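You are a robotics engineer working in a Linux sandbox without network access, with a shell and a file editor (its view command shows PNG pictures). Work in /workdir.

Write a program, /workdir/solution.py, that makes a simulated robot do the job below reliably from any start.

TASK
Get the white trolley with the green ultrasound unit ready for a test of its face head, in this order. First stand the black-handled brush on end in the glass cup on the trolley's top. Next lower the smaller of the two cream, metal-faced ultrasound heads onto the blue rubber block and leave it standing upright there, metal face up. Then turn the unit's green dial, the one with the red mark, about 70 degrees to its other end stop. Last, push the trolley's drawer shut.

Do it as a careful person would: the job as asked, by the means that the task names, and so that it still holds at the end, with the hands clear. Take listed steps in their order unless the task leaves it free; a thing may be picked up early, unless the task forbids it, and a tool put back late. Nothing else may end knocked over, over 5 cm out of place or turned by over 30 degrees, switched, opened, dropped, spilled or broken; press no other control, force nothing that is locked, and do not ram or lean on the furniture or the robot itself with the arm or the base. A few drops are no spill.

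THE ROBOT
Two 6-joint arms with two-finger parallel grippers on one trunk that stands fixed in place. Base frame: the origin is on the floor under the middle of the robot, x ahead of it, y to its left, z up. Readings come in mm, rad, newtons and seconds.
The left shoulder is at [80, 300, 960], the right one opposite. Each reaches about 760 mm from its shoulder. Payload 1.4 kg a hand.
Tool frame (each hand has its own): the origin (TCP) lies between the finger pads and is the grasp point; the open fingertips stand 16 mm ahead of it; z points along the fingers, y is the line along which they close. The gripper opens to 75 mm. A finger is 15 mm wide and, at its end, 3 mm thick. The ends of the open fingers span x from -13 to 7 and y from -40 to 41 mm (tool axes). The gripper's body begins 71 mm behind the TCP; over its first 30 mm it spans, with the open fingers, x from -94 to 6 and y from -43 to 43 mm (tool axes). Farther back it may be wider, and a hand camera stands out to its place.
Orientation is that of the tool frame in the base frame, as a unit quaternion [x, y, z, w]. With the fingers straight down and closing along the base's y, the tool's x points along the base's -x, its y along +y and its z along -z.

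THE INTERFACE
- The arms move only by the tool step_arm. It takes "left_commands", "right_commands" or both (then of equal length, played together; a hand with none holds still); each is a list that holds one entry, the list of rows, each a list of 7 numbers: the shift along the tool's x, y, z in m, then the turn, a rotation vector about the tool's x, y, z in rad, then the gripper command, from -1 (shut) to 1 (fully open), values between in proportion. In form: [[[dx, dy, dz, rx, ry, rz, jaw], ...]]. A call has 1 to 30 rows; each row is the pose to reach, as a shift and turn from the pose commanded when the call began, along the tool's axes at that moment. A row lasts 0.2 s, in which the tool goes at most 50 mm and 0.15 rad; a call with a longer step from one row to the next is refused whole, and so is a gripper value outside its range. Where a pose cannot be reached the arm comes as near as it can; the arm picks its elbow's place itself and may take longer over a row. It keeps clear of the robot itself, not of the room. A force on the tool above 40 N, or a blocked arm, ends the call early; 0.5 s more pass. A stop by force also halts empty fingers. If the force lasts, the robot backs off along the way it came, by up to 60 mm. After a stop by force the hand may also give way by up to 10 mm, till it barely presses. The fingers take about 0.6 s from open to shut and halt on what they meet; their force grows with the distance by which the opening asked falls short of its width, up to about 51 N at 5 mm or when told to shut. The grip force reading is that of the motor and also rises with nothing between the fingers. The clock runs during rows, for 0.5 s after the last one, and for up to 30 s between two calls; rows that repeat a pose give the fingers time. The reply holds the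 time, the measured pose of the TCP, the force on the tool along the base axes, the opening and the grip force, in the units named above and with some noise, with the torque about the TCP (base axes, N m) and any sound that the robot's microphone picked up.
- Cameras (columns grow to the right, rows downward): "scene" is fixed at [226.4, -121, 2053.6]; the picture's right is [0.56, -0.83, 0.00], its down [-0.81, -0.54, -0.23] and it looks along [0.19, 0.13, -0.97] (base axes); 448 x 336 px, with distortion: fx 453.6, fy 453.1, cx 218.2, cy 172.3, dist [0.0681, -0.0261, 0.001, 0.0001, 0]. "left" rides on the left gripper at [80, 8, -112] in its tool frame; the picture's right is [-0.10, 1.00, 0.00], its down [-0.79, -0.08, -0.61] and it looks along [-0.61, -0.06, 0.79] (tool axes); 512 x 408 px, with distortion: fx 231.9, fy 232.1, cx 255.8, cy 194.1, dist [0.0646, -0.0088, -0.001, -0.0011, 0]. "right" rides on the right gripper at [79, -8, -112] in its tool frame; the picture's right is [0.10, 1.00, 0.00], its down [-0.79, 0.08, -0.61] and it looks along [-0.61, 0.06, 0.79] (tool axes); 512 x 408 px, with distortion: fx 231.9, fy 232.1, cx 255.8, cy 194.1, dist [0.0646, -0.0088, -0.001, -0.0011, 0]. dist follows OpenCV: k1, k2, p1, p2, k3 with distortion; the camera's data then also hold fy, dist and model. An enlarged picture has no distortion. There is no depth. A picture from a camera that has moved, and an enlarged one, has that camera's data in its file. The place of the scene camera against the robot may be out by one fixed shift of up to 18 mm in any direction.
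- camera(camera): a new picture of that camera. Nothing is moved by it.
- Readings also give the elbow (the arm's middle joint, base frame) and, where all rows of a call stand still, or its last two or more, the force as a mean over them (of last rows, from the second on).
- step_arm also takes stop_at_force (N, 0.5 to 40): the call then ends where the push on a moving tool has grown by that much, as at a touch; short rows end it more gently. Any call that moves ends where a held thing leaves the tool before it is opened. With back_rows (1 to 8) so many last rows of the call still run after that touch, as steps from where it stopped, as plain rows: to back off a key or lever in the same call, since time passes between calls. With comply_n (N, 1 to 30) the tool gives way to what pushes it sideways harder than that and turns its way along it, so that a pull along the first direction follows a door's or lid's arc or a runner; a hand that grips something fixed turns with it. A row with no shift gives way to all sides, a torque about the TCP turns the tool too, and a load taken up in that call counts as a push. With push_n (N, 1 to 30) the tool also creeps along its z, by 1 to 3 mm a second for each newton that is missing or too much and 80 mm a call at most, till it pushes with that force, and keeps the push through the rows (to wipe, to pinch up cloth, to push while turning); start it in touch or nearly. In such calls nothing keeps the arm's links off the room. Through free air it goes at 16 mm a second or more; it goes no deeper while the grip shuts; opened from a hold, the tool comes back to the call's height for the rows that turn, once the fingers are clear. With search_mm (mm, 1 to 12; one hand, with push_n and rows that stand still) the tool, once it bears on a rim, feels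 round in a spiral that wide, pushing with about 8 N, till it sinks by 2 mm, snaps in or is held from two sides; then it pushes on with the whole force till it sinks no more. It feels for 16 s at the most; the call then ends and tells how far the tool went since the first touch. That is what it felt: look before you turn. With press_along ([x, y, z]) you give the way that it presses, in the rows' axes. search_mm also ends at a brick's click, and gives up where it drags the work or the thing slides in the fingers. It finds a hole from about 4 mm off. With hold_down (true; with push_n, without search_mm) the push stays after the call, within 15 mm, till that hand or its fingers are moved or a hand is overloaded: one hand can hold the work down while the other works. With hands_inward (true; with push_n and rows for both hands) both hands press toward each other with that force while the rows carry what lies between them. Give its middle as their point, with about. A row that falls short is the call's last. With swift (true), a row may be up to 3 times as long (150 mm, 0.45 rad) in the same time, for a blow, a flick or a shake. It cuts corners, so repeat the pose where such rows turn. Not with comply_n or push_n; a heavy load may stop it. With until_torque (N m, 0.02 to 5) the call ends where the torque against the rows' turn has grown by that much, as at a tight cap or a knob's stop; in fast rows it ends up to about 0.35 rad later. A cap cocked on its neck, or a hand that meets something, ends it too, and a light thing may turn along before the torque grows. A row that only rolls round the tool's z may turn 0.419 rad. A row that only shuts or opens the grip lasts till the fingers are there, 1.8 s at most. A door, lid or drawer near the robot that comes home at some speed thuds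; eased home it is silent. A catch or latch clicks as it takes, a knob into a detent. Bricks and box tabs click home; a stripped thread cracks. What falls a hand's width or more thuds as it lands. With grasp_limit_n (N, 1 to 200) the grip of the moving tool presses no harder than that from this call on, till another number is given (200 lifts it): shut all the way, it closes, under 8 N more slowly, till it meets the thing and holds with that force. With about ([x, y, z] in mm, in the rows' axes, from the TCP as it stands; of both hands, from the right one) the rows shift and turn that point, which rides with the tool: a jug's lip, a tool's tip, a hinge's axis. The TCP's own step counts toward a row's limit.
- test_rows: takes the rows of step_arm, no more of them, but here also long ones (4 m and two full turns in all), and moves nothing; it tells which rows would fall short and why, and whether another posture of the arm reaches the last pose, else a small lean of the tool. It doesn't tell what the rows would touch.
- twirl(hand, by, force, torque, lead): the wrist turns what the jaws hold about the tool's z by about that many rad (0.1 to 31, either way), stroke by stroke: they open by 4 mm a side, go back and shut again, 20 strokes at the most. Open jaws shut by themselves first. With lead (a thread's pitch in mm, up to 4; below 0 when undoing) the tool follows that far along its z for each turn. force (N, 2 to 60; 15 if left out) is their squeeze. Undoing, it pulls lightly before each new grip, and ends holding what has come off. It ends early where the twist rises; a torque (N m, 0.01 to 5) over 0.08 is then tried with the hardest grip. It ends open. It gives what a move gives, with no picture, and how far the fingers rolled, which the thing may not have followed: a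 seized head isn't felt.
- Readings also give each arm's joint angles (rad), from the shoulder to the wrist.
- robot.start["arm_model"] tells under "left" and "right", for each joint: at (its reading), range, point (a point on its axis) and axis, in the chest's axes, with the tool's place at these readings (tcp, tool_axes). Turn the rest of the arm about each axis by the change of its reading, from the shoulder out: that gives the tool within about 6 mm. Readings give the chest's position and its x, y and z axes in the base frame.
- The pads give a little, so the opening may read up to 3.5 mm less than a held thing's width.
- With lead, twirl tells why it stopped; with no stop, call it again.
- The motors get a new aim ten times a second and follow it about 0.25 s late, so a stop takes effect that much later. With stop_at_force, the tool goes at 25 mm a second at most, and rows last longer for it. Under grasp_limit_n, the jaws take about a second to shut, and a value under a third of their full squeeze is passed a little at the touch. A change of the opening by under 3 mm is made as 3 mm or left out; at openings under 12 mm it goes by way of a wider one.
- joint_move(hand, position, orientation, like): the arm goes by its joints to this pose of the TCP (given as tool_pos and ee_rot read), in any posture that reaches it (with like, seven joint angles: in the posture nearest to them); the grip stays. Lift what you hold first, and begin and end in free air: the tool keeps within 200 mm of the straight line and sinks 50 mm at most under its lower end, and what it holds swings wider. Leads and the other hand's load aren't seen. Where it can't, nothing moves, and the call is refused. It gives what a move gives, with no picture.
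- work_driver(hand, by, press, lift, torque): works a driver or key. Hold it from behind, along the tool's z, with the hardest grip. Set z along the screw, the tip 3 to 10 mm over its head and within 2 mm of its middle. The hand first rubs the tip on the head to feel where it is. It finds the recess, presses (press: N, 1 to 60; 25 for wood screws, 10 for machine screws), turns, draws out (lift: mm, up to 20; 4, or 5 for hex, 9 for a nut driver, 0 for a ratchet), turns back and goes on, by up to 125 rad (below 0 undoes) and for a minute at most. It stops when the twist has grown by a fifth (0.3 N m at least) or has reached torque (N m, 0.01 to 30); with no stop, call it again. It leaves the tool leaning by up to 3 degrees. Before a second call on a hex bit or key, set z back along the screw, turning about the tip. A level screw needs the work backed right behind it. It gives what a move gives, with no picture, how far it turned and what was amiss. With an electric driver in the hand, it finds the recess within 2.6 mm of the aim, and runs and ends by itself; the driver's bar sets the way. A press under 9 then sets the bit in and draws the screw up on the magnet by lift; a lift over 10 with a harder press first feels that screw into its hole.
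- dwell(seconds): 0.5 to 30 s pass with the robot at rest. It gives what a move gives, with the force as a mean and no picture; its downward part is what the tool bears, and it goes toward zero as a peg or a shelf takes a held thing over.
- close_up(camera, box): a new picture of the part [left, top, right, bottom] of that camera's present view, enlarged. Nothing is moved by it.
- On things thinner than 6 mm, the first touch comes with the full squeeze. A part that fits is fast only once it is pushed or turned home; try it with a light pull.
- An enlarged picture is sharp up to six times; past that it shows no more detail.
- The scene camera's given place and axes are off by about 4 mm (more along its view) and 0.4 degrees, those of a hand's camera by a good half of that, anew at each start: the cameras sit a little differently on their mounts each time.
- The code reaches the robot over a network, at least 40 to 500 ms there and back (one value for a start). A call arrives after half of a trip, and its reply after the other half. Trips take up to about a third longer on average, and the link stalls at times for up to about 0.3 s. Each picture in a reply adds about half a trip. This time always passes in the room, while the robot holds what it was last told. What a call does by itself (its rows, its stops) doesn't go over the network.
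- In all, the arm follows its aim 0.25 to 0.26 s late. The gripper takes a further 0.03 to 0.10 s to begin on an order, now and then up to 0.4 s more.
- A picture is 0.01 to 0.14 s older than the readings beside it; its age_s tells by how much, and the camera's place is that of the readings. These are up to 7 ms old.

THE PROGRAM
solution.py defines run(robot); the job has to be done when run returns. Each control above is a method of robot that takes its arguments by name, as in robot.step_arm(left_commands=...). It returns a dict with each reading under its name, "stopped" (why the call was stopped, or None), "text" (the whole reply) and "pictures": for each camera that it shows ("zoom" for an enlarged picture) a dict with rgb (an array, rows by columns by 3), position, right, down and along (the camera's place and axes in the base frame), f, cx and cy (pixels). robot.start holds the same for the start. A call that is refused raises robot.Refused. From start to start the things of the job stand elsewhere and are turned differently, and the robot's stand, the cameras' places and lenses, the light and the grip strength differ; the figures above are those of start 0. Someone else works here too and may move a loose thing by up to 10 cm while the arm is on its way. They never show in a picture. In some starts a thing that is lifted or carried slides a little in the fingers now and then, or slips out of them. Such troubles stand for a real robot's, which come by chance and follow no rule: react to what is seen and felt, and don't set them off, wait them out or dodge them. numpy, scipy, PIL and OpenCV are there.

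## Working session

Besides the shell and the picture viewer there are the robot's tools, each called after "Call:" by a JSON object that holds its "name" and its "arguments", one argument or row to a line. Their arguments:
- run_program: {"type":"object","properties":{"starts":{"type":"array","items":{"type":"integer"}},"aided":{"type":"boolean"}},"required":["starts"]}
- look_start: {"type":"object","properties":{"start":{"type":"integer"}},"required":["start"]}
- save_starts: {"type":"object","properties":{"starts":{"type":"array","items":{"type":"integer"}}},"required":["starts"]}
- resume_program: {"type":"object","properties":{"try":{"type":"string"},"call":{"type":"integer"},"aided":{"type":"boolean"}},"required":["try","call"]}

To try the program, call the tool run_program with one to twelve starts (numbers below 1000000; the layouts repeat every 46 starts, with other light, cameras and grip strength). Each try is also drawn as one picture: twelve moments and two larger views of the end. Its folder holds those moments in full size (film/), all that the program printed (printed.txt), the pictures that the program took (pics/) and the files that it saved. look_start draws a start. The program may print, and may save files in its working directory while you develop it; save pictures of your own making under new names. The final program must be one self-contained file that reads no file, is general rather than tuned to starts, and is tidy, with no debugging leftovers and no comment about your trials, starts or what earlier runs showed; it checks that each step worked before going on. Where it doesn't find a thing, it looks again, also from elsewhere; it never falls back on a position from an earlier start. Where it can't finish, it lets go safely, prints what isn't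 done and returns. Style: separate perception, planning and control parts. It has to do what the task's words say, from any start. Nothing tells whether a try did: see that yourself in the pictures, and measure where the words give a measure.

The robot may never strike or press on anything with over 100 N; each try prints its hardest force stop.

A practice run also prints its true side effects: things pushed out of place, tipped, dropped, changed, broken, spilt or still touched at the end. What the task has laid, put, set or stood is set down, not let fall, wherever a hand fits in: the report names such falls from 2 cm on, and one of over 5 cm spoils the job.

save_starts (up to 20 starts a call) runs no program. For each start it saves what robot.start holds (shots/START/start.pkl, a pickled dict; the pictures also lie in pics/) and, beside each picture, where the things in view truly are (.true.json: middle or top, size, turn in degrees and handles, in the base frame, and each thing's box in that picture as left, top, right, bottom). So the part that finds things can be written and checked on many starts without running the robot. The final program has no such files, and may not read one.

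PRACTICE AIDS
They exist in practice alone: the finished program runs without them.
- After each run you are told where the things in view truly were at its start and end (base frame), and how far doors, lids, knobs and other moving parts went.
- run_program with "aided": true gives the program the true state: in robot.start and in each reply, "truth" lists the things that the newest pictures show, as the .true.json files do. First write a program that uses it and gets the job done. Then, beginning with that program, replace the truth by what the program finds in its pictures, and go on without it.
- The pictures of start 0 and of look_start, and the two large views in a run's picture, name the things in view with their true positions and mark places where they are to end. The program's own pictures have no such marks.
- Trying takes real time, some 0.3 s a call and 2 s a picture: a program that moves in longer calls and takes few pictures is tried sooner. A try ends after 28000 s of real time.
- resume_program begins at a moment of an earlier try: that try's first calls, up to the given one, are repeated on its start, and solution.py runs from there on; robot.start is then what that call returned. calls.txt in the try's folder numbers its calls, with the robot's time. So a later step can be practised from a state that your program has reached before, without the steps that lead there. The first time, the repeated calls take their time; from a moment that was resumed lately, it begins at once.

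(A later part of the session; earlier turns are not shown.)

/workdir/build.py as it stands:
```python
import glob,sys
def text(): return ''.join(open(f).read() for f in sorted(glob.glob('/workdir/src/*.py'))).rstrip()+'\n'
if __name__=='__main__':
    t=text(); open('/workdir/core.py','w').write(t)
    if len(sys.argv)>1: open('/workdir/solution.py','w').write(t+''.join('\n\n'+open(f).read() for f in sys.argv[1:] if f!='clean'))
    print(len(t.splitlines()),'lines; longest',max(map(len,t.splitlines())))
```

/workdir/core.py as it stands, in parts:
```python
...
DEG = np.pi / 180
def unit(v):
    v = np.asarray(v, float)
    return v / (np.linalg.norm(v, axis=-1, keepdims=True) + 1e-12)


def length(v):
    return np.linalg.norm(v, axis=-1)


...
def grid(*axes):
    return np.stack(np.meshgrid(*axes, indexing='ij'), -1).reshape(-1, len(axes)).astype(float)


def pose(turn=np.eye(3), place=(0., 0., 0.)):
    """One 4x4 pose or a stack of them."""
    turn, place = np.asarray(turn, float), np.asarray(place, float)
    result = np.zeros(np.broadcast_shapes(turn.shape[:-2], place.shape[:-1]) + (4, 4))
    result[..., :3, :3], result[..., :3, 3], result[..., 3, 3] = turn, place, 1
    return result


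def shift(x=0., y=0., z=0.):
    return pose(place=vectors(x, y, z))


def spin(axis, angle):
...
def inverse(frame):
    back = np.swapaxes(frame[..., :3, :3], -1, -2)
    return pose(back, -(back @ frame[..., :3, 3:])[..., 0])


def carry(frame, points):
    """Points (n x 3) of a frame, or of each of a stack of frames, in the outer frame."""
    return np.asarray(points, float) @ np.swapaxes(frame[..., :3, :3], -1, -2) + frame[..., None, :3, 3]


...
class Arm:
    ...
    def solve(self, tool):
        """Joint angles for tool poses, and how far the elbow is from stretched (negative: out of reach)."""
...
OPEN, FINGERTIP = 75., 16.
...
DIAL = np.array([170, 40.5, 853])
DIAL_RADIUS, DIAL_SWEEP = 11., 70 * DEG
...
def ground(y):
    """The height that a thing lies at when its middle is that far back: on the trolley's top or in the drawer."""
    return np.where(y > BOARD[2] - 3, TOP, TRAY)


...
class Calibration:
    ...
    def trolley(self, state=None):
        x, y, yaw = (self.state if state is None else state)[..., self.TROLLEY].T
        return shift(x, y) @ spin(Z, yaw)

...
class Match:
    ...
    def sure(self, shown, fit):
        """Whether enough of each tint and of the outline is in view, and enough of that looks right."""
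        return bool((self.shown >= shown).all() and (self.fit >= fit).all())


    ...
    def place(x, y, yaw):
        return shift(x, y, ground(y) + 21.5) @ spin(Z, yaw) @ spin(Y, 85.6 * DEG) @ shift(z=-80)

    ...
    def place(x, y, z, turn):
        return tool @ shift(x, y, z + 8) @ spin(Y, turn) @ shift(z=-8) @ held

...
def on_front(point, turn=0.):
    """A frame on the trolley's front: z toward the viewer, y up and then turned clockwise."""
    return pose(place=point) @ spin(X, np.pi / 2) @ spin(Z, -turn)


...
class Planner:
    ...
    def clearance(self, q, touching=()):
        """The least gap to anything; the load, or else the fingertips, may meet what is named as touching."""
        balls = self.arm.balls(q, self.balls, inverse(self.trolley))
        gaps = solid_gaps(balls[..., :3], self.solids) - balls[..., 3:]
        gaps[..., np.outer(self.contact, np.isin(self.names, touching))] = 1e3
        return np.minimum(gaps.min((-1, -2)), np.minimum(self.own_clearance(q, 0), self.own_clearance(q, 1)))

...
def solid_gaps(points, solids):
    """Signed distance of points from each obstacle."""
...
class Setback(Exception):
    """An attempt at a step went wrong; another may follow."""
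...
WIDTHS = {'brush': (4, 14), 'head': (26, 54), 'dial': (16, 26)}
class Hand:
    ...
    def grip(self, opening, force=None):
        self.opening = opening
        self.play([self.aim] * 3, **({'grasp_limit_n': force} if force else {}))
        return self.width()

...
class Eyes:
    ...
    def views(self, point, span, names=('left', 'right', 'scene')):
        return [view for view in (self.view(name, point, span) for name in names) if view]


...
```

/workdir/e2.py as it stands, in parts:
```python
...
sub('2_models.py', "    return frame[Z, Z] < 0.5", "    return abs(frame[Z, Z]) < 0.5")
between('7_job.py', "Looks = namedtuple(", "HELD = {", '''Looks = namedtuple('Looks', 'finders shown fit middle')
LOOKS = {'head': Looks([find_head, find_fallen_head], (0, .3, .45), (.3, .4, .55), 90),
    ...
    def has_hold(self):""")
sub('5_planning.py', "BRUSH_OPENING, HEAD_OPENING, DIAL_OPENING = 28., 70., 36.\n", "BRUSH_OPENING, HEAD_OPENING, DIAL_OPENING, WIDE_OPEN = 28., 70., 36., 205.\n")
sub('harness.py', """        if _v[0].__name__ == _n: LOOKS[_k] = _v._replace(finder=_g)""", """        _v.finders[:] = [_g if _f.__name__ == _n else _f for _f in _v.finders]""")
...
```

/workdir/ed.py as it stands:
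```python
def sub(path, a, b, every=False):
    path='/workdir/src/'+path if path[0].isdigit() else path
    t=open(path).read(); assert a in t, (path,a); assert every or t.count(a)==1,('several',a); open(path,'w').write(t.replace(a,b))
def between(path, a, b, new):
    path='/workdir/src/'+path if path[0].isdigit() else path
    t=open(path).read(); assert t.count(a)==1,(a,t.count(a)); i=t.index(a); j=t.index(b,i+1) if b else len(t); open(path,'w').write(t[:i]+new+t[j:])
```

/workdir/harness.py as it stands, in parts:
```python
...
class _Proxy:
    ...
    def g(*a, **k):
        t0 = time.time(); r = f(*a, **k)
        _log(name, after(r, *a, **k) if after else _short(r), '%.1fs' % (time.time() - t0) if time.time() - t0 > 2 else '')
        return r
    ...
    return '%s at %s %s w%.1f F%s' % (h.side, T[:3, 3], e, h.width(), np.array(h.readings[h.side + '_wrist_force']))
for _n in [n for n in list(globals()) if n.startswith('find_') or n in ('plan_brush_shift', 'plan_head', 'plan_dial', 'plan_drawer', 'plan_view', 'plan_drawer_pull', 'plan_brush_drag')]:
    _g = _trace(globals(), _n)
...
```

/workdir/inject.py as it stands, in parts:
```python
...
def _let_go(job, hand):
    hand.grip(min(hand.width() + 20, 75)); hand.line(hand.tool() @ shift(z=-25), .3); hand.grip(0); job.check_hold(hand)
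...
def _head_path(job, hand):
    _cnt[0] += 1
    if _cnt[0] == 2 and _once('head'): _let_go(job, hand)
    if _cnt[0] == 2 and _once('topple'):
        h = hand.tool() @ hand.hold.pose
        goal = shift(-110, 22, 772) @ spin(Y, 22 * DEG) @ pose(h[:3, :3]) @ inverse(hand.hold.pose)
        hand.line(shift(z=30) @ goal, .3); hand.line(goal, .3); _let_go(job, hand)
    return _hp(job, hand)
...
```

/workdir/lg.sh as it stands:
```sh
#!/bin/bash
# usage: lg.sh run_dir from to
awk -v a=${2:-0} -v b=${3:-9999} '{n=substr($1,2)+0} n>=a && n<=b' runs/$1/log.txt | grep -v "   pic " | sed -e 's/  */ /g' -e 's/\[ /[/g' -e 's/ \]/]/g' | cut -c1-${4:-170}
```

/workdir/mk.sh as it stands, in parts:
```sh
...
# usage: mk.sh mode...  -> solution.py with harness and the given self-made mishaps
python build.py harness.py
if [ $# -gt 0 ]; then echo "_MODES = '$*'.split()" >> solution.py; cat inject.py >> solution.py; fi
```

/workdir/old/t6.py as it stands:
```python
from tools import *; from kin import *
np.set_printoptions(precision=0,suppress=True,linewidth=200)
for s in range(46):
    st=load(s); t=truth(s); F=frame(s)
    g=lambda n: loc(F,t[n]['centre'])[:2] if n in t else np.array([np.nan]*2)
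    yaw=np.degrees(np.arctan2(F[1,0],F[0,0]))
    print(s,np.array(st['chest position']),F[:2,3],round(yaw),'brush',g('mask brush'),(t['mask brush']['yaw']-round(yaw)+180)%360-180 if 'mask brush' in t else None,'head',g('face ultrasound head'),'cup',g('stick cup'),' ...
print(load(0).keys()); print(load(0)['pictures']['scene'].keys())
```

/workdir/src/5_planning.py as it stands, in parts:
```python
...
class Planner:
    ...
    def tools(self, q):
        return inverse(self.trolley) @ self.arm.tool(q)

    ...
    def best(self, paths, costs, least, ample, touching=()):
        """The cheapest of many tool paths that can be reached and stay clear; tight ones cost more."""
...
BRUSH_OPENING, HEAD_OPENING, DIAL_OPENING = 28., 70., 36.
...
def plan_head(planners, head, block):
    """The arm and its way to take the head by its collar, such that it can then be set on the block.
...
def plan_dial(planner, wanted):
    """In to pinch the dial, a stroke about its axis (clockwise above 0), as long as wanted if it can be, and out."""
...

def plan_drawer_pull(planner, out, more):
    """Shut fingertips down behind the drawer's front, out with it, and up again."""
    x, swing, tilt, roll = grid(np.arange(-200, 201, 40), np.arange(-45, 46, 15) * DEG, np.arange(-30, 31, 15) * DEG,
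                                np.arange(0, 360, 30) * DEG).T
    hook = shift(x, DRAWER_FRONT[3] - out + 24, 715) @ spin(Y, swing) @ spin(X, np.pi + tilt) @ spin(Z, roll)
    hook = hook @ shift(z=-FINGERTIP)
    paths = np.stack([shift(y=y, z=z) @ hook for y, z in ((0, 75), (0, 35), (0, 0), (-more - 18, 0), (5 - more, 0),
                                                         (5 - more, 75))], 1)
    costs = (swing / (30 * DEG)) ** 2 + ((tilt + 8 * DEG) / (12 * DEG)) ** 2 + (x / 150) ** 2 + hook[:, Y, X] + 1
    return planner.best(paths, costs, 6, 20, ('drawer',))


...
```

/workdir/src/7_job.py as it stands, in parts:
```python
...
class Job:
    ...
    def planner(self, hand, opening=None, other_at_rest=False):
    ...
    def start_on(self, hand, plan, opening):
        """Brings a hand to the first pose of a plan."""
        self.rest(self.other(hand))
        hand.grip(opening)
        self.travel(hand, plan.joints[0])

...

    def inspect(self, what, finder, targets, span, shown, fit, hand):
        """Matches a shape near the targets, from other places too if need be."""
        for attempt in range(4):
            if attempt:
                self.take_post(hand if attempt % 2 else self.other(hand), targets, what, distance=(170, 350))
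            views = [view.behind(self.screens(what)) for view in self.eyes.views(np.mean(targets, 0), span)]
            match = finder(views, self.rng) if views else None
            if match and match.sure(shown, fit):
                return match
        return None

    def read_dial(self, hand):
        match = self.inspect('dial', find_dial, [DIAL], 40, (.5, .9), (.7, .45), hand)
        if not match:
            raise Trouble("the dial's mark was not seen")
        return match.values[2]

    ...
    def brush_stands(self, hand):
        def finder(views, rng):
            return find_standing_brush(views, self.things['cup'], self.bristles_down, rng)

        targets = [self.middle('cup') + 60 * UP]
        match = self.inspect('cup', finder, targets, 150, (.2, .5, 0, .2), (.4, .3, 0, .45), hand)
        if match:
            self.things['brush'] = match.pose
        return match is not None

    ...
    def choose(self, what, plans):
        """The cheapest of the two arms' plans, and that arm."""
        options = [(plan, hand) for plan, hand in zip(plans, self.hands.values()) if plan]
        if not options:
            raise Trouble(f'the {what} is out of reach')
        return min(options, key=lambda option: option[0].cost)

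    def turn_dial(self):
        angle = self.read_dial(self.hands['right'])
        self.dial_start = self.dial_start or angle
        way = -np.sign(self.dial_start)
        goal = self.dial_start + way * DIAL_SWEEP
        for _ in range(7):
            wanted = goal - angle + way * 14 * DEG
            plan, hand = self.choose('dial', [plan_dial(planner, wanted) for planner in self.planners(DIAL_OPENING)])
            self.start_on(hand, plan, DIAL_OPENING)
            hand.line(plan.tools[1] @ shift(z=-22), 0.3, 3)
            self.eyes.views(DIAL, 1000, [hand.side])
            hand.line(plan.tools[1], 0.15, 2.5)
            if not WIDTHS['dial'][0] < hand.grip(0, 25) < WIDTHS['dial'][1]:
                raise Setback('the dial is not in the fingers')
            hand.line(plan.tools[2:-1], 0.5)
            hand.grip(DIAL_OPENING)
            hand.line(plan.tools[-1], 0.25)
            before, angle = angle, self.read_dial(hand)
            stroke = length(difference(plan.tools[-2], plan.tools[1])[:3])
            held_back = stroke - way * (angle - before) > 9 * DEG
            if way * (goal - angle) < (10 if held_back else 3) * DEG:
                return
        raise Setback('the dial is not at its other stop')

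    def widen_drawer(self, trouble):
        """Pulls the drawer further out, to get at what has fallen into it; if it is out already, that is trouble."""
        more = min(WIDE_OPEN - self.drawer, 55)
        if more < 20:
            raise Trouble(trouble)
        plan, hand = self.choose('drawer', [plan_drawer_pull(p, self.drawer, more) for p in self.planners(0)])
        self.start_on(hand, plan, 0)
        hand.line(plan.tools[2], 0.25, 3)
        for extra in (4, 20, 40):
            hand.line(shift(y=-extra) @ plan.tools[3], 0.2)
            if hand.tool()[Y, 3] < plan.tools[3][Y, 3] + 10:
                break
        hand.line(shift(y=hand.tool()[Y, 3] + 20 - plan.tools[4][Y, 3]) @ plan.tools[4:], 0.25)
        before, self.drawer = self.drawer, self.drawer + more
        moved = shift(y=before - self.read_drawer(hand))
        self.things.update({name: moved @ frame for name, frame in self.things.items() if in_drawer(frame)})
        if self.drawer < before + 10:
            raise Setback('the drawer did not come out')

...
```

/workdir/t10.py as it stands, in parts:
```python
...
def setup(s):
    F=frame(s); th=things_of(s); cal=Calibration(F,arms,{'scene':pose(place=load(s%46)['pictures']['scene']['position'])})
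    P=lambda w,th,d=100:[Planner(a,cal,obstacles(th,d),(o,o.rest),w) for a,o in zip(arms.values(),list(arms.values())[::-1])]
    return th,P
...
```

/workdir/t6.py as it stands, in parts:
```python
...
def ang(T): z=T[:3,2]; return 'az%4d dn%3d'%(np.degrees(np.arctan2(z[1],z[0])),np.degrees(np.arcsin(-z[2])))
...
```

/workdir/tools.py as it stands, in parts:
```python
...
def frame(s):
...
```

```bash
cd /workdir && grep -h "find_standing_brush" runs/01[1-5]*/log.txt | sed -e 's/  */ /g' | sed -e 's/ p\[[^]]*\] z\[[^]]*\]//' | cut -c1-120; ./lg.sh 015_start0 140 175 150 | grep -v "align\|plan_view\|settle\|TRUE mask"
```

```text
[48] find_standing_brush Match(v[5.83, -0.17, -0.31, -0.14] s[99 99 99 38] f[77 70 98 70]) 2.4s
[50] find_standing_brush Match(v[1.47, -6.51, -0.2, 0.34] s[99 99 99 66] f[68 87 97 71]) 2.5s
[69] find_standing_brush Match(v[6.15, -13.2, 0.06, 0.44] s[99 99 99 68] f[36 81 92 70]) 2.5s
[73] find_standing_brush Match(v[7.29, -28.25, 0.05, 0.56] s[99 99 99 74] f[66 93 94 67]) 2.4s
[52] find_standing_brush Match(v[2.89, -20.22, -0.01, 0.46] s[99 99 99 79] f[46 88 96 70]) 2.7s
[65] find_standing_brush Match(v[-8.5, -18.91, 0.05, 0.46] s[84 99 99 61] f[40 88 99 72]) 2.6s
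[64] find_standing_brush Match(v[2.5, -14.63, 0.07, 0.43] s[99 99 99 67] f[43 88 93 73]) 2.4s
[47] find_standing_brush Match(v[20.82, -24.35, -0.59, 0.68] z888 s[99 99 99 78] f[94 68 18 74] e4352) 
[65] find_standing_brush Match(v[5.09, 1.07, -0.2, 0.03] z774 s[99 99 99 66] f[43 80 72 71] e3920) 2.4s
[53] find_standing_brush Match(v[-8.77, -13.07, 0.28, 0.4] z774 s[99 99 99 67] f[42 90 99 73] e4617) 2.7s
[53] find_standing_brush Match(v[19.65, -12.45, 0.04, -0.08] z774 s[99 99 99 27] f[31 0 65 56] e135) 
[58] find_standing_brush Match(v[-8.42, 4.55, -0.64, -0.64] z774 s[99 99 99 54] f[19 0 57 48] e86) 2.3s
[64] find_standing_brush Match(v[7.18, 50.35, 0.25, -0.35] z774 s[99 99 99 24] f[19 76 6 64] e450) 2.3s
[70] find_standing_brush Match(v[9.59, -56.99, -0.38, 0.43] z774 s[99 99 99 53] f[18 0 18 52] e138) 2.3s
[136] find_standing_brush Match(v[-4.5, -20.88, 0.08, 0.46] z774 s[87 99 99 54] f[40 87 99 75] e3052) 2.7s
[49] find_standing_brush Match(v[8.71, 0.93, -0.11, -0.43] z774 s[99 99 99 9] f[ 0 0 40 67] e43) 
[55] find_standing_brush Match(v[6.22, 83.21, -0.52, -0.68] z774 s[99 99 99 51] f[17 31 26 52] e374) 2.3s
[61] find_standing_brush Match(v[24.59, 28.12, 0.02, -0.23] z774 s[99 99 99 37] f[16 34 4 64] e532) 2.3s
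[67] find_standing_brush Match(v[-22.87, 20.05, -0.1, 0.11] z774 s[99 99 99 57] f[34 12 5 46] e91) 2.3s
[132] find_standing_brush Match(v[-3.41, -20.66, -0.0, 0.5] z774 s[80 99 99 56] f[44 91 98 77] e3325) 
[140] grip (70.0,) left at [-513.9 166.8 1038.8] w70.4 F[2.8 0.4 1.6] 2.1s
[141] travel left at [-237.9 -15.1 945.6] miss [-1.1 0.4 -3.2] [0.1 0.2 -0.1] w70.4 F[0.8 0.7 0.9] dq [-0. 0.1 0.6 0.5 0.1 -0.2] 4.0s
[142] find_head Match(v[-189.64, 11.61] z765 s[99 99 121] f[99 97 58] e2480) 
[143] line left at [-215.3 -3.9 912.] miss [-1.1 -1.3 -1.6] [-0.1 0.1 -0.1] w70.4 F[-0.8 -0.6 1.5] 3.2s
[144] find_head Match(v[-189.81, 11.59] z765 s[99 99 119] f[99 97 58] e2648) 
[145] line left at [-194. 8.8 879.3] miss [-0.6 -0.7 0.2] [0.1 0.2 0.1] w70.4 F[-2.8 1.1 -0.3] 3.6s
[146] grip (0, 35) left at [-192.7 10. 879.1] w48.7 F[-0.5 0.4 1.5] 3.1s
[147] TRUE face ultrasound head ((-197, 10, 890), -90, 2)
[147] line left at [-197.9 9.3 935.5] miss [-5.2 -0.6 -6.6] [-0.4 1.8 0.] w48.7 F[-0.6 -0.3 -3.8] 4.8s
[148] find_held Match(v[-5.61, 0.09, 12.95, 0.09] z814 s[98 83 81] f[99 94 57] e2589) 
[148] INJECT topple
[148] PRINT Setback: the left arm cannot go straight there
[149] TRUE face ultrasound head ((-206, 9, 890), -90, 2)
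[149] line left at [-207.2 8. 935.9] miss [-5.8 -0.5 -6.2] [-0.1 1.6 -0.1] w48.7 F[2.1 -1.6 -2.9] 5.2s
[150] find_held Match(v[-5.52, 0.42, 13.0, 0.09] z815 s[98 82 79] f[99 94 58] e2686) 
[151] TRUE face ultrasound head ((-220, 4, 897), -90, 3)
[152] TRUE face ultrasound head ((-216, 6, 903), -90, 4)
[152] line left at [-221.2 2.7 947.1] miss [-1.5 -0.1 -1.] [0. 0.5 -0.] w48.7 F[-0.6 -0.7 -3.2] 8.4s
[153] TRUE face ultrasound head ((-240, 88, 901), -90, 5)
[154] TRUE face ultrasound head ((-240, 88, 904), -90, 5)
[154] line left at [-245.8 85. 947.7] miss [-0.4 -0.1 -0.5] [-0.2 0.1 0.2] w48.7 F[-2.4 0.9 -5.] 6.9s
[155] travel right at [-143.6 -131.4 989.5] miss [0.8 0.3 -0.5] [-0. -0.1 0.3] w28.5 F[2.3 0.6 2.] dq [-0.3 -0.1 0. 0. 0.4 0.4] 6.9s
[158] find_held Match(v[7.98, 2.13, -12.87, -0.09] z834 s[86 35 81] f[97 65 51] e820) 
[158] find_held Match(v[7.51, -0.6, -13.53, -0.08] z834 s[96 71 86] f[96 79 65] e4069) 
[158] find_block Match(v[-231.11, 94.9, 0.02] z765 s[97] f[95] e2317) 
[158] review_head off 6.1 lean 4.5 8.0s
[159] TRUE face ultrasound head ((-235, 91, 904), -90, 0)
[159] line left at [-238.5 89.5 948.8] miss [-0.5 0.2 0.5] [-0.1 0. -0.] w48.7 F[-3.4 -0.3 -3.2] 9.7s
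[160] TRUE face ultrasound head ((-233, 95, 904), -105, 0)
[160] line left at [-235.2 95. 949.1] miss [-1.2 0.6 0.8] [-0. -0.2 0.4] w48.7 F[-3.6 0.6 -3.6] 4.8s
[162] find_held Match(v[1.56, 3.18, 0.43, -0.0] z834 s[88 55 88] f[96 64 56] e1225) 
[162] find_held Match(v[0.26, -0.13, -0.11, 0.0] z835 s[96 77 93] f[95 75 66] e4530) 
[162] find_block Match(v[-229.88, 93.12, -0.02] z765 s[99] f[94] e2321) 
[162] review_head off 3.5 lean 0.1 6.1s
[163] TRUE face ultrasound head ((-231, 99, 870), -105, 0)
[163] line left at [-233. 97.9 914.5] miss [2.2 2.9 5.6] [0.5 -0.8 0.1] w48.7 F[-1.1 -0.2 2.9] 11.6s
[165] find_held Match(v[1.43, 3.62, 0.26, 0.02] z800 s[89 52 95] f[93 66 59] e1333) 
[165] find_block Match(v[-230.27, 93.99, -0.01] z765 s[76] f[94] e2261) 
[165] review_head off 8.3 lean 0.2 4.4s
[166] grip (70.0,) left at [-232.3 98.3 914.3] w69.8 F[-0.7 -0.3 1.6] 5.9s
[167] line left at [-271.7 90.2 981.] miss [3.5 3.8 6.5] [0.8 -1.4 0.2] w69.8 F[0.3 -1.2 -3.] 3.1s
[170] find_head Match(v[-230.54, 98.75] z801 s[99 99 119] f[94 92 64] e5647) 
[172] find_dial Match(v[0.81, -10.2, -0.75] z843 s[99 99] f[98 93] e31) 
[172] plan_dial None 
[172] plan_dial Plan(c0.2 clr6 p[169. -8.5 853.2] z[0. 100. 0.]) 
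[173] travel left at [-513.9 166.5 1038.5] miss [-1.6 -0.5 -0.9] [-0.2 0.2 -0.] w69.8 F[-1.1 -1.8 -2.2] dq [0.3 -0. -0.2 0.1 0. 0.3] 3.9s
[174] grip (36.0,) right at [-143.4 -131.6 989.9] w36.3 F[1.7 2.9 1.5] 
[175] travel right at [169.2 -22.9 854.2] miss [-0.5 0.6 2.2] [0.1 -0.2 -0.] w36.3 F[-3.5 0.3 2.4] dq [-0.1 -0.4 -0.2 -0.1 -0.1 -0.1] 7.6s
```

```bash
cd /workdir && ./lg.sh 014_start16 112 160 150 | grep "find_dial\|REPLY\|TRUE ultra\|plan_dial\|grip"; for r in runs/01[3-5]*; do echo $r; grep -h "find_dial\|TRUE ultrasound unit head" $r/log.txt | sed -e 's/  */ /g' -e 's/ p\[[^]]*\] z\[[^]]*\]//' | cut -c1-90 | head -8; done 2>/dev/null | grep -v "^\[0\]" | head -60
```

```text
[119] find_dial Match(v[0.14, -1.79, -0.78] z851 s[99 99] f[97 99] e124) 
[119] plan_dial Plan(c7.6 clr7 p[137.4 -2.3 873.4] z[54.5 76.6 -34.1]) 
[119] plan_dial None 
[120] grip (36.0,) left at [-301.8 34.5 948.1] w35.9 F[0. 0.3 -0.3] 3.2s
[127] grip (0, 25) left at [161.4 32.1 851.6] w23.5 F[-6.3 0. 2.8] 3.2s
[128] TRUE ultrasound unit head dial 42.0
[129] TRUE ultrasound unit head dial 42.1
[129] grip (36.0,) left at [162.9 33. 858.2] w36.5 F[-9. 0.6 1.1] 3.0s
[130] TRUE ultrasound unit head dial 41.7
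[134] find_dial Match(v[0.73, 0.45, -0.0] z853 s[99 99] f[95 99] e281) 
[134] plan_dial Plan(c3.6 clr7 p[136.6 -2.3 872.] z[55.8 76.6 -31.8]) 
[134] plan_dial None 
[135] grip (36.0,) left at [133.4 -0.1 857.9] w36.5 F[6.6 -2.1 -1.6] 2.1s
[142] TRUE ultrasound unit head dial 41.6
[142] grip (0, 25) left at [161.3 32.3 851.5] w23.5 F[-4.9 0.8 3.3] 3.5s
[143] REPLY None click []
[143] TRUE ultrasound unit head dial 70.0
[144] grip (36.0,) left at [161.8 32.7 856.3] w36.2 F[-7. 0.8 1.6] 2.4s
[145] TRUE ultrasound unit head dial 69.6
[149] find_dial Match(v[0.67, 0.42, 0.61] z853 s[99 99] f[93 98] e273) 
[154] grip (0,) right at [-325.7 -732.8 1040.5] w0.0 F[0.5 0.1 -0.9] 2.0s
[156] REPLY None click []
runs/013_start13
[80] find_dial Match(v[-0.69, -1.6, 0.69] s[99 99] f[99 43]) 
[87] find_dial Match(v[-0.21, -0.29, -0.69] s[99 99] f[99 99]) 
[94] TRUE ultrasound unit head dial 70.0
[95] TRUE ultrasound unit head dial 69.8
[99] find_dial Match(v[1.55, 1.25, 0.6] s[99 99] f[93 99]) 
[107] TRUE ultrasound unit head dial 69.5
[108] TRUE ultrasound unit head dial 70.0
runs/013_start16
runs/013_start31
[94] find_dial Match(v[0.65, 0.38, -0.41] s[99 99] f[97 88]) 
[106] TRUE ultrasound unit head dial 70.0
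[113] find_dial Match(v[-0.52, 1.49, 0.73] s[99 99] f[95 96]) 
runs/013_start4
[93] find_dial Match(v[2.36, -4.46, -0.71] s[99 99] f[99 97]) 
[104] TRUE ultrasound unit head dial 70.0
[105] TRUE ultrasound unit head dial 69.9
[111] find_dial Match(v[2.46, 1.17, 0.62] s[99 99] f[97 94]) 
runs/013_start42
runs/013_start7
runs/014_start16
[119] find_dial Match(v[0.14, -1.79, -0.78] z851 s[99 99] f[97 99] e124) 
[128] TRUE ultrasound unit head dial 42.0
[129] TRUE ultrasound unit head dial 42.1
[130] TRUE ultrasound unit head dial 41.7
[134] find_dial Match(v[0.73, 0.45, -0.0] z853 s[99 99] f[95 99] e281) 
[142] TRUE ultrasound unit head dial 41.6
[143] TRUE ultrasound unit head dial 70.0
runs/014_start42
[95] find_dial Match(v[-1.57, 0.88, -1.51] z854 s[99 99] f[98 36] e70) 
[102] find_dial Match(v[-0.71, -0.17, -0.7] z853 s[99 99] f[99 99] e291) 
[109] TRUE ultrasound unit head dial 0.1
[110] TRUE ultrasound unit head dial 70.0
[116] find_dial Match(v[0.5, 1.31, 0.6] z854 s[99 99] f[95 96] e303) 
runs/014_start7
[81] find_dial Match(v[0.07, -3.72, -0.74] z849 s[99 99] f[99 94] e59) 
[90] TRUE ultrasound unit head dial 70.0
[97] find_dial Match(v[1.23, 0.72, 0.63] z854 s[99 99] f[97 95] e347) 
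runs/015_start0
[172] find_dial Match(v[0.81, -10.2, -0.75] z843 s[99 99] f[98 93] e31) 
[181] TRUE ultrasound unit head dial 70.0
[188] find_dial Match(v[5.05, -5.7, 0.6] z847 s[99 99] f[96 98] e319) 
runs/015_start2
[164] find_dial Match(v[5.72, -2.14, -1.13] z851 s[99 99] f[87 28] e59) 
[171] find_dial Match(v[-0.12, 0.55, -0.84] z854 s[99 99] f[97 95] e326) 
[177] TRUE ultrasound unit head dial 0.1
[178] TRUE ultrasound unit head dial 70.0
[184] find_dial Match(v[1.82, 1.2, 0.55] z854 s[99 99] f[98 96] e341) 
```

```bash
cd /workdir && python - <<'E'
from ed import *
sub('7_job.py', "(.2, .5, 0, .2), (.4, .3, 0, .45), hand)\n        if match:\n            self.things['brush'] = match.pose\n        return match is not None", "(.2, .5, 0, .2), (.25, .5, 0, .58), hand)\n        if match and length(match.values[:2]) < 38:\n            self.things['brush'] = match.pose\n            return True\n        return False")
E
python build.py; cat > t15.py <<'E'
from t10 import *
for s in (15,16,19,24):
    th,P=setup(s); F=frame(s); p=P(36,th)[0]; print(s,'dial base',carry(F,[DIAL])[0],'yaw',np.degrees(np.arctan2(F[1,0],F[0,0])),'shoulder in trolley',carry(inverse(F),[p.arm.base])[0])
    roll,tilt,swing,bite=grid(np.arange(0,360,5)*DEG,np.arange(-70,71,2)*DEG,np.arange(-20,21,10)*DEG,(12,8,5)).T
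    reach = 7 * np.abs(np.sin(tilt)) * np.cos(tilt)
    T=on_front(DIAL,roll)@spin(X, np.pi) @ shift(z=bite - reach) @ spin(Y, tilt)@spin(X,swing) @ shift(x=1, z=-FINGERTIP)
    q,bend=p.arm.solve(F@T); lim=np.minimum(q-p.arm.low,p.arm.high-q).min(-1)
    k=np.where((bend>-0.1)&(lim>-0.1))[0]; c=np.concatenate([p.clearance(q[kk],('dial',)) for kk in np.array_split(k,20)])
    for sw in (0,10,20):
      for cl in (2,-4,-10):
        ok=k[(c>cl)&(lim[k]>0.04)&(np.abs(swing[k])<sw*DEG+1e-6)]
        if len(ok):
            b=ok[bend[ok].argmax()]; good=ok[bend[ok]>0.1]
            print('  swing<=%d clr>%d best bend %.2f roll %d tilt %d swing %d bite %d'%(sw,cl,bend[b],roll[b]/DEG,tilt[b]/DEG,swing[b]/DEG,bite[b]),'rolls with bend>.1:',sorted(set((roll[good]/DEG).round().astype(int).tolist())))
E
python t15.py
```

```text
1956 lines; longest 120
15 dial base [770. 354. 853.] yaw 0.0 shoulder in trolley [-540.  -14.  960.]
  swing<=0 clr>2 best bend 0.89 roll 5 tilt 46 swing 0 bite 5 rolls with bend>.1: [0, 5, 10, 15, 20, 25, 30, 35, 185, 190, 195, 200, 345, 350, 355]
  swing<=0 clr>-4 best bend 0.93 roll 5 tilt 48 swing 0 bite 5 rolls with bend>.1: [0, 5, 10, 15, 20, 25, 30, 35, 40, 175, 180, 185, 190, 195, 200, 205, 345, 350, 355]
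  swing<=0 clr>-10 best bend 0.99 roll 10 tilt 52 swing 0 bite 5 rolls with bend>.1: [0, 5, 10, 15, 20, 25, 30, 35, 40, 170, 175, 180, 185, 190, 195, 200, 205, 340, 345, 350, 355]
  swing<=10 clr>2 best bend 0.89 roll 5 tilt 46 swing 0 bite 5 rolls with bend>.1: [0, 5, 10, 15, 20, 25, 30, 35, 40, 45, 50, 165, 170, 175, 180, 185, 190, 195, 200, 205, 210, 215, 335, 340, 345, 350, 355]
  swing<=10 clr>-4 best bend 0.93 roll 5 tilt 48 swing 0 bite 5 rolls with bend>.1: [0, 5, 10, 15, 20, 25, 30, 35, 40, 45, 50, 160, 165, 170, 175, 180, 185, 190, 195, 200, 205, 210, 215, 335, 340, 345, 350, 355]
  swing<=10 clr>-10 best bend 0.99 roll 10 tilt 52 swing 0 bite 5 rolls with bend>.1: [0, 5, 10, 15, 20, 25, 30, 35, 40, 45, 50, 155, 160, 165, 170, 175, 180, 185, 190, 195, 200, 205, 210, 215, 220, 330, 335, 340, 345, 350, 355]
  swing<=20 clr>2 best bend 0.89 roll 5 tilt 46 swing 0 bite 5 rolls with bend>.1: [0, 5, 10, 15, 20, 25, 30, 35, 40, 45, 50, 55, 60, 150, 155, 160, 165, 170, 175, 180, 185, 190, 195, 200, 205, 210, 215, 220, 225, 230, 330, 335, 340, 345, 350, 355]
  swing<=20 clr>-4 best bend 0.93 roll 5 tilt 48 swing 0 bite 5 rolls with bend>.1: [0, 5, 10, 15, 20, 25, 30, 35, 40, 45, 50, 55, 60, 145, 150, 155, 160, 165, 170, 175, 180, 185, 190, 195, 200, 205, 210, 215, 220, 225, 230, 325, 330, 335, 340, 345, 350, 355]
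  swing<=20 clr>-10 best bend 0.99 roll 10 tilt 52 swing 0 bite 5 rolls with bend>.1: [0, 5, 10, 15, 20, 25, 30, 35, 40, 45, 50, 55, 60, 65, 145, 150, 155, 160, 165, 170, 175, 180, 185, 190, 195, 200, 205, 210, 215, 220, 225, 230, 235, 320, 325, 330, 335, 340, 345, 350, 355]
16 dial base [770. 354. 853.] yaw 0.0 shoulder in trolley [-540.  -14.  960.]
  swing<=0 clr>2 best bend 0.89 roll 5 tilt 46 swing 0 bite 5 rolls with bend>.1: [0, 5, 10, 15, 20, 25, 30, 35, 185, 190, 195, 200, 350, 355]
  swing<=0 clr>-4 best bend 0.93 roll 5 tilt 48 swing 0 bite 5 rolls with bend>.1: [0, 5, 10, 15, 20, 25, 30, 35, 40, 175, 180, 185, 190, 195, 200, 205, 345, 350, 355]
  swing<=0 clr>-10 best bend 0.99 roll 10 tilt 52 swing 0 bite 5 rolls with bend>.1: [0, 5, 10, 15, 20, 25, 30, 35, 40, 170, 175, 180, 185, 190, 195, 200, 205, 345, 350, 355]
  swing<=10 clr>2 best bend 0.89 roll 5 tilt 46 swing 0 bite 5 rolls with bend>.1: [0, 5, 10, 15, 20, 25, 30, 35, 40, 45, 50, 165, 170, 175, 180, 185, 190, 195, 200, 205, 210, 215, 335, 340, 345, 350, 355]
  swing<=10 clr>-4 best bend 0.93 roll 5 tilt 48 swing 0 bite 5 rolls with bend>.1: [0, 5, 10, 15, 20, 25, 30, 35, 40, 45, 50, 160, 165, 170, 175, 180, 185, 190, 195, 200, 205, 210, 215, 335, 340, 345, 350, 355]
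  swing<=10 clr>-10 best bend 0.99 roll 10 tilt 52 swing 0 bite 5 rolls with bend>.1: [0, 5, 10, 15, 20, 25, 30, 35, 40, 45, 50, 155, 160, 165, 170, 175, 180, 185, 190, 195, 200, 205, 210, 215, 220, 330, 335, 340, 345, 350, 355]
  swing<=20 clr>2 best bend 0.89 roll 5 tilt 46 swing 0 bite 5 rolls with bend>.1: [0, 5, 10, 15, 20, 25, 30, 35, 40, 45, 50, 55, 60, 150, 155, 160, 165, 170, 175, 180, 185, 190, 195, 200, 205, 210, 215, 220, 225, 230, 330, 335, 340, 345, 350, 355]
  swing<=20 clr>-4 best bend 0.93 roll 5 tilt 48 swing 0 bite 5 rolls with bend>.1: [0, 5, 10, 15, 20, 25, 30, 35, 40, 45, 50, 55, 60, 145, 150, 155, 160, 165, 170, 175, 180, 185, 190, 195, 200, 205, 210, 215, 220, 225, 230, 325, 330, 335, 340, 345, 350, 355]
  swing<=20 clr>-10 best bend 0.99 roll 10 tilt 52 swing 0 bite 5 rolls with bend>.1: [0, 5, 10, 15, 20, 25, 30, 35, 40, 45, 50, 55, 60, 65, 145, 150, 155, 160, 165, 170, 175, 180, 185, 190, 195, 200, 205, 210, 215, 220, 225, 230, 235, 320, 325, 330, 335, 340, 345, 350, 355]
19 dial base [820. 304. 853.] yaw 0.0 shoulder in trolley [-590.   36.  960.]
  swing<=0 clr>-4 best bend -0.05 roll 14 tilt 46 swing 0 bite 5 rolls with bend>.1: []
  swing<=0 clr>-10 best bend 0.29 roll 14 tilt 52 swing 0 bite 5 rolls with bend>.1: [15]
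  swing<=10 clr>2 best bend -0.09 roll 0 tilt 42 swing -10 bite 5 rolls with bend>.1: []
  swing<=10 clr>-4 best bend -0.05 roll 14 tilt 46 swing 0 bite 5 rolls with bend>.1: []
  swing<=10 clr>-10 best bend 0.29 roll 14 tilt 52 swing 0 bite 5 rolls with bend>.1: [0, 5, 15, 25]
  swing<=20 clr>2 best bend -0.09 roll 0 tilt 42 swing -10 bite 5 rolls with bend>.1: []
  swing<=20 clr>-4 best bend -0.05 roll 14 tilt 46 swing 0 bite 5 rolls with bend>.1: []
  swing<=20 clr>-10 best bend 0.29 roll 14 tilt 52 swing 0 bite 5 rolls with bend>.1: [0, 5, 15, 25]
24 dial base [820. 304. 853.] yaw 0.0 shoulder in trolley [-590.   36.  960.]
  swing<=0 clr>2 best bend -0.10 roll 10 tilt 42 swing 0 bite 5 rolls with bend>.1: []
  swing<=0 clr>-4 best bend -0.03 roll 10 tilt 46 swing 0 bite 5 rolls with bend>.1: []
  swing<=0 clr>-10 best bend 0.35 roll 10 tilt 52 swing 0 bite 5 rolls with bend>.1: [5, 10, 15]
  swing<=10 clr>2 best bend -0.09 roll 0 tilt 42 swing -10 bite 5 rolls with bend>.1: []
  swing<=10 clr>-4 best bend -0.02 roll 0 tilt 46 swing -10 bite 5 rolls with bend>.1: []
  swing<=10 clr>-10 best bend 0.35 roll 10 tilt 52 swing 0 bite 5 rolls with bend>.1: [0, 5, 10, 15, 20, 25, 355]
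  swing<=20 clr>2 best bend -0.09 roll 0 tilt 42 swing -10 bite 5 rolls with bend>.1: []
  swing<=20 clr>-4 best bend -0.02 roll 0 tilt 46 swing -10 bite 5 rolls with bend>.1: []
  swing<=20 clr>-10 best bend 0.35 roll 10 tilt 52 swing 0 bite 5 rolls with bend>.1: [0, 5, 10, 15, 20, 25, 30, 35, 345, 355]
```

```bash
cd /workdir && python - <<'E'
from ed import *
sub('5_planning.py', "def plan_drawer_pull(", '''def plan_dial_rub(planner, way):
    """For a dial too far off to pinch: one fingertip up to its rim, along it (clockwise for 1) and away again."""
    around, slant, flip = grid(np.arange(0, 360, 5), np.arange(10, 41, 3), (0, 180)).T * DEG
    rim = on_front(DIAL, around) @ shift(y=DIAL_RADIUS, z=-8)
    hand = spin(X, np.pi / 2 + slant) @ shift(y=DIAL_OPENING / 2 + 1.5) @ spin(Z, flip) @ shift(x=1, z=-FINGERTIP)
    stops = [(-5, 45, 15), (-5, 6, 0), (-5, -8, 0), (28, -8, 0), (28, 45, 15)]
    paths = np.stack([rim @ shift(way * along, out, off) @ hand for along, out, off in stops], 1)
    return planner.best(paths, (slant / (25 * DEG)) ** 2, 2, 8, ('dial',))


def plan_drawer_pull(''')
between('7_job.py', "    def turn_dial(self):", "    def widen_drawer", '''    def twist_dial(self, hand, plan):
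        hand.line(plan.tools[1] @ shift(z=-22), 0.3, 3)
        self.eyes.views(DIAL, 1000, [hand.side])
        hand.line(plan.tools[1], 0.15, 2.5)
        if not WIDTHS['dial'][0] < hand.grip(0, 25) < WIDTHS['dial'][1]:
            raise Setback('the dial is not in the fingers')
        hand.line(plan.tools[2:-1], 0.5)
        hand.grip(DIAL_OPENING)
        hand.line(plan.tools[-1], 0.25)

    def rub_dial(self, hand, plan, press):
        """Rolls the dial under a fingertip that is aimed that far into its rim."""
        self.eyes.views(DIAL, 1000, [hand.side])
        hand.line(plan.tools[1], 0.15, 2)
        inward = unit(plan.tools[2, :3, 3] - plan.tools[1, :3, 3])
        hand.line(pose(place=(press - 8) * inward) @ plan.tools[2:4], 0.1)
        hand.line([pose(place=-20 * inward) @ plan.tools[3], plan.tools[4]], 0.2)

    def turn_dial(self):
        """Strokes until the mark is near its other end and the dial has clicked, or will go no further."""
        angle, stalls = self.read_dial(self.hands['right']), 0
        self.dial_start = self.dial_start or angle
        way = -np.sign(self.dial_start)
        goal = self.dial_start + way * DIAL_SWEEP
        for _ in range(9):
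            planners = self.planners(DIAL_OPENING)
            twists = [plan_dial(p, way * (max(way * (goal - angle), 6 * DEG) + 14 * DEG)) for p in planners]
            plan, hand = self.choose('dial', twists if any(twists) else [plan_dial_rub(p, way) for p in planners])
            self.start_on(hand, plan, DIAL_OPENING)
            clicks = hand.clicks
            if any(twists):
                self.twist_dial(hand, plan)
            else:
                self.rub_dial(hand, plan, min(3 + 1.5 * stalls, 8))
            before, angle = angle, self.read_dial(hand)
            stalls += way * (angle - before) < 6 * DEG
            if way * (goal - angle) < 18 * DEG and (hand.clicks > clicks or stalls > 2):
                return
        raise Setback('the dial is not at its other stop')

''')
sub('7_job.py', "    def inspect(self, what, finder, targets, span, shown, fit, hand):\n        \"\"\"Matches a shape near the targets, from other places too if need be.\"\"\"\n        for attempt in range(4):", "    def inspect(self, what, finder, targets, span, shown, fit, hand, score=0):\n        \"\"\"Matches a shape near the targets, from other places too if need be; the last looks may be faint ones.\"\"\"\n        for attempt in range(5):")
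sub('7_job.py', "            if match and match.sure(shown, fit):\n                return match\n        return None", "            if match and match.sure(shown, fit) and (match.score > score or attempt > 2):\n                return match\n        return None")
sub('7_job.py', "(.5, .9), (.7, .45), hand)", "(.5, .9), (.7, .7), hand, 150)")
sub('harness.py', "'plan_brush_drag')", "'plan_brush_drag', 'plan_dial_rub')")
sub('inject.py', "shift(-110, 22, 772) @ spin(Y, 22 * DEG) @ pose(h[:3, :3])", "shift(h[0, 3] + 10, 18, 775) @ spin(Y, 24 * DEG) @ pose(h[:3, :3])")
sub('inject.py', "hand.line(shift(z=30) @ goal, .3); hand.line(goal, .3); _let_go(job, hand)", "hand.line(goal, .3); _let_go(job, hand)")
E
python build.py; cat > t16.py <<'E'
from t10 import *
for s in (15,19,24):
    th,P=setup(s); p=P(36,th)[0]; r=plan_dial_rub(p,1)
    print(s, r and (round(r.cost,1), r.clearance, ang(r.tools[2]), r.tools[:,:3,3], p.arm.solve(p.trolley@r.tools)[1]*100))
# fallen heads
for s in (0,2,16):
  for x,y,yaw in [(-110,20,0),(-110,20,180),(-170,10,20),(-60,25,-10),(-200,0,160),(0,-60,0),(-150,-60,180),(-220,15,60)]:
    th,P=setup(s); th['brush']=th['cup']@shift(0,-22,7)@spin(X,-0.5)
    line='%d %s'%(s,(x,y,yaw))
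    for out in (100,155,205):
        th['head']=shift(x, y-out+100, ground(y) + 21.5) @ spin(Z, yaw*DEG) @ spin(Y, 85.6 * DEG) @ shift(z=-80)
        t0=time.time(); m=plan_head(P(70,th,out),th['head'],th['block'])
        line+=' | '+('%s c%.1f clr%d/%d %s'%(m.side,m.cost,m.pick.clearance,m.place.clearance,ang(m.pick.tools[-1])) if m else 'NONE')+' %.0fs'%(time.time()-t0)
        if m or y>-16: break
    print(line,flush=True)
E
python t16.py
```

```text
1982 lines; longest 120
15 (np.float64(0.4), np.float32(8.077686), 'az  16 dn 19', array([[106.,  10., 870.],
       [143.,  25., 857.],
       [156.,  25., 852.],
       [167.,  25., 883.],
       [117.,  10., 901.]]), array([122.,  96.,  84.,  71., 112.]))
19 None
24 None
0 (-110, 20, 0) | NONE 0s
0 (-110, 20, 180) | NONE 0s
0 (-170, 10, 20) | NONE 0s
0 (-60, 25, -10) | right c40.0 clr5/19 az 106 dn 28 0s
0 (-200, 0, 160) | NONE 0s
0 (0, -60, 0) | NONE 0s | NONE 0s | NONE 0s
0 (-150, -60, 180) | NONE 0s | NONE 0s | NONE 0s
0 (-220, 15, 60) | NONE 0s
2 (-110, 20, 0) | NONE 0s
2 (-110, 20, 180) | NONE 0s
2 (-170, 10, 20) | NONE 0s
2 (-60, 25, -10) | right c40.0 clr5/19 az 106 dn 28 0s
2 (-200, 0, 160) | NONE 0s
2 (0, -60, 0) | NONE 0s | NONE 0s | NONE 0s
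2 (-150, -60, 180) | NONE 0s | NONE 0s | NONE 0s
2 (-220, 15, 60) | NONE 0s
16 (-110, 20, 0) | NONE 0s
16 (-110, 20, 180) | NONE 0s
16 (-170, 10, 20) | NONE 0s
16 (-60, 25, -10) | NONE 0s
16 (-200, 0, 160) | NONE 0s
16 (0, -60, 0) | NONE 0s | NONE 0s | NONE 0s
16 (-150, -60, 180) | NONE 0s | NONE 0s | NONE 0s
16 (-220, 15, 60) | NONE 0s
```

```bash
cd /workdir && cat > t17.py <<'E'
from t10 import *
np.set_printoptions(precision=2)
s=19
th,P=setup(s)
for w in (0,24,36,50):
  p=P(w,th)[0]
  around, slant, flip = grid(np.arange(240, 330, 5), np.arange(6, 41, 2), (0, 180)).T * DEG
  for deep in (0,4,8):
    rim = on_front(DIAL, around) @ shift(y=DIAL_RADIUS, z=-8)
    hand = spin(X, np.pi / 2 + slant) @ shift(y=w / 2 + 1.5) @ spin(Z, flip) @ shift(x=1, z=-FINGERTIP)
    T=rim@shift(0,-deep,0)@hand; q,bend=p.arm.solve(p.trolley@T); lim=np.minimum(q-p.low,p.high-q).min(-1); c=p.clearance(q,('dial',))
    ok=np.where((c>2)&(lim>0))[0]
    if len(ok):
        b=ok[bend[ok].argmax()]; print(w,deep,'bend %.2f around %d slant %d flip %d clr %.1f lim %.2f'%(bend[b],around[b]/DEG,slant[b]/DEG,flip[b]/DEG,c[b],lim[b]),(q[b]/DEG).round())
        if deep==4:
            balls=p.arm.balls(q[b],p.balls,inverse(p.trolley)); g=solid_gaps(balls[:,:3],p.solids)-balls[:,3:]; g[np.outer(p.contact,p.names=='dial')]=99
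            for k in np.argsort(g.min(1))[:4]: print('     ',k,p.names[g[k].argmin()],g[k].min().round(1),balls[k].round())
E
python t17.py
```

```text
0 0 bend 0.39 around 285 slant 20 flip 180 clr 3.5 lim 0.56 [ -5.  79.  36. -10. -25.  -1.]
0 4 bend 0.31 around 285 slant 20 flip 180 clr 3.5 lim 0.47 [ -5.  81.  31.  -7. -25.  -1.]
      29 unit 3.5 [ 64.  39. 889.  17.]
      22 brush 4.9 [ 15.  -0. 802.  24.]
      35 unit 5.5 [ 76.  39. 935.  17.]
      32 unit 5.5 [ 70.  39. 912.  17.]
0 8 bend 0.18 around 285 slant 20 flip 180 clr 3.5 lim 0.35 [ -5.  85.  24.  -4. -25.  -1.]
24 0 bend 0.45 around 285 slant 14 flip 180 clr 4.1 lim 0.62 [ -4.  77.  40. -12. -18.  -1.]
24 4 bend 0.38 around 285 slant 14 flip 180 clr 4.1 lim 0.55 [ -4.  79.  36. -10. -18.  -1.]
      29 unit 4.1 [ 66.  38. 888.  17.]
      22 brush 4.8 [ 14.   2. 803.  24.]
      35 unit 6.1 [ 78.  38. 934.  17.]
      32 unit 6.1 [ 72.  38. 911.  17.]
24 8 bend 0.29 around 285 slant 14 flip 180 clr 3.9 lim 0.46 [ -4.  82.  30.  -7. -18.  -1.]
36 0 bend 0.46 around 285 slant 12 flip 180 clr 4.4 lim 0.63 [ -4.  77.  40. -12. -16.  -1.]
36 4 bend 0.39 around 285 slant 12 flip 180 clr 4.4 lim 0.56 [ -4.  79.  36. -10. -16.  -1.]
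      76 unit 4.4 [ 88.  43. 879.  12.]
      75 unit 4.6 [ 95.  43. 903.  12.]
      72 unit 4.7 [105.  44. 872.  10.]
      71 unit 4.7 [110.  44. 891.  10.]
36 8 bend 0.31 around 285 slant 12 flip 180 clr 4.2 lim 0.47 [ -4.  81.  31.  -8. -16.  -1.]
50 0 bend 0.43 around 285 slant 12 flip 180 clr 4.4 lim 0.59 [ -5.  78.  38. -11. -17.  -1.]
50 4 bend 0.35 around 285 slant 12 flip 180 clr 4.4 lim 0.52 [ -5.  80.  34.  -9. -17.  -1.]
      76 unit 4.4 [ 88.  43. 879.  12.]
      75 unit 4.6 [ 95.  43. 903.  12.]
      72 unit 4.7 [105.  44. 872.  10.]
      71 unit 4.7 [110.  44. 891.  10.]
50 8 bend 0.25 around 285 slant 12 flip 180 clr 4.4 lim 0.42 [ -5.  83.  28.  -6. -17.  -1.]
```

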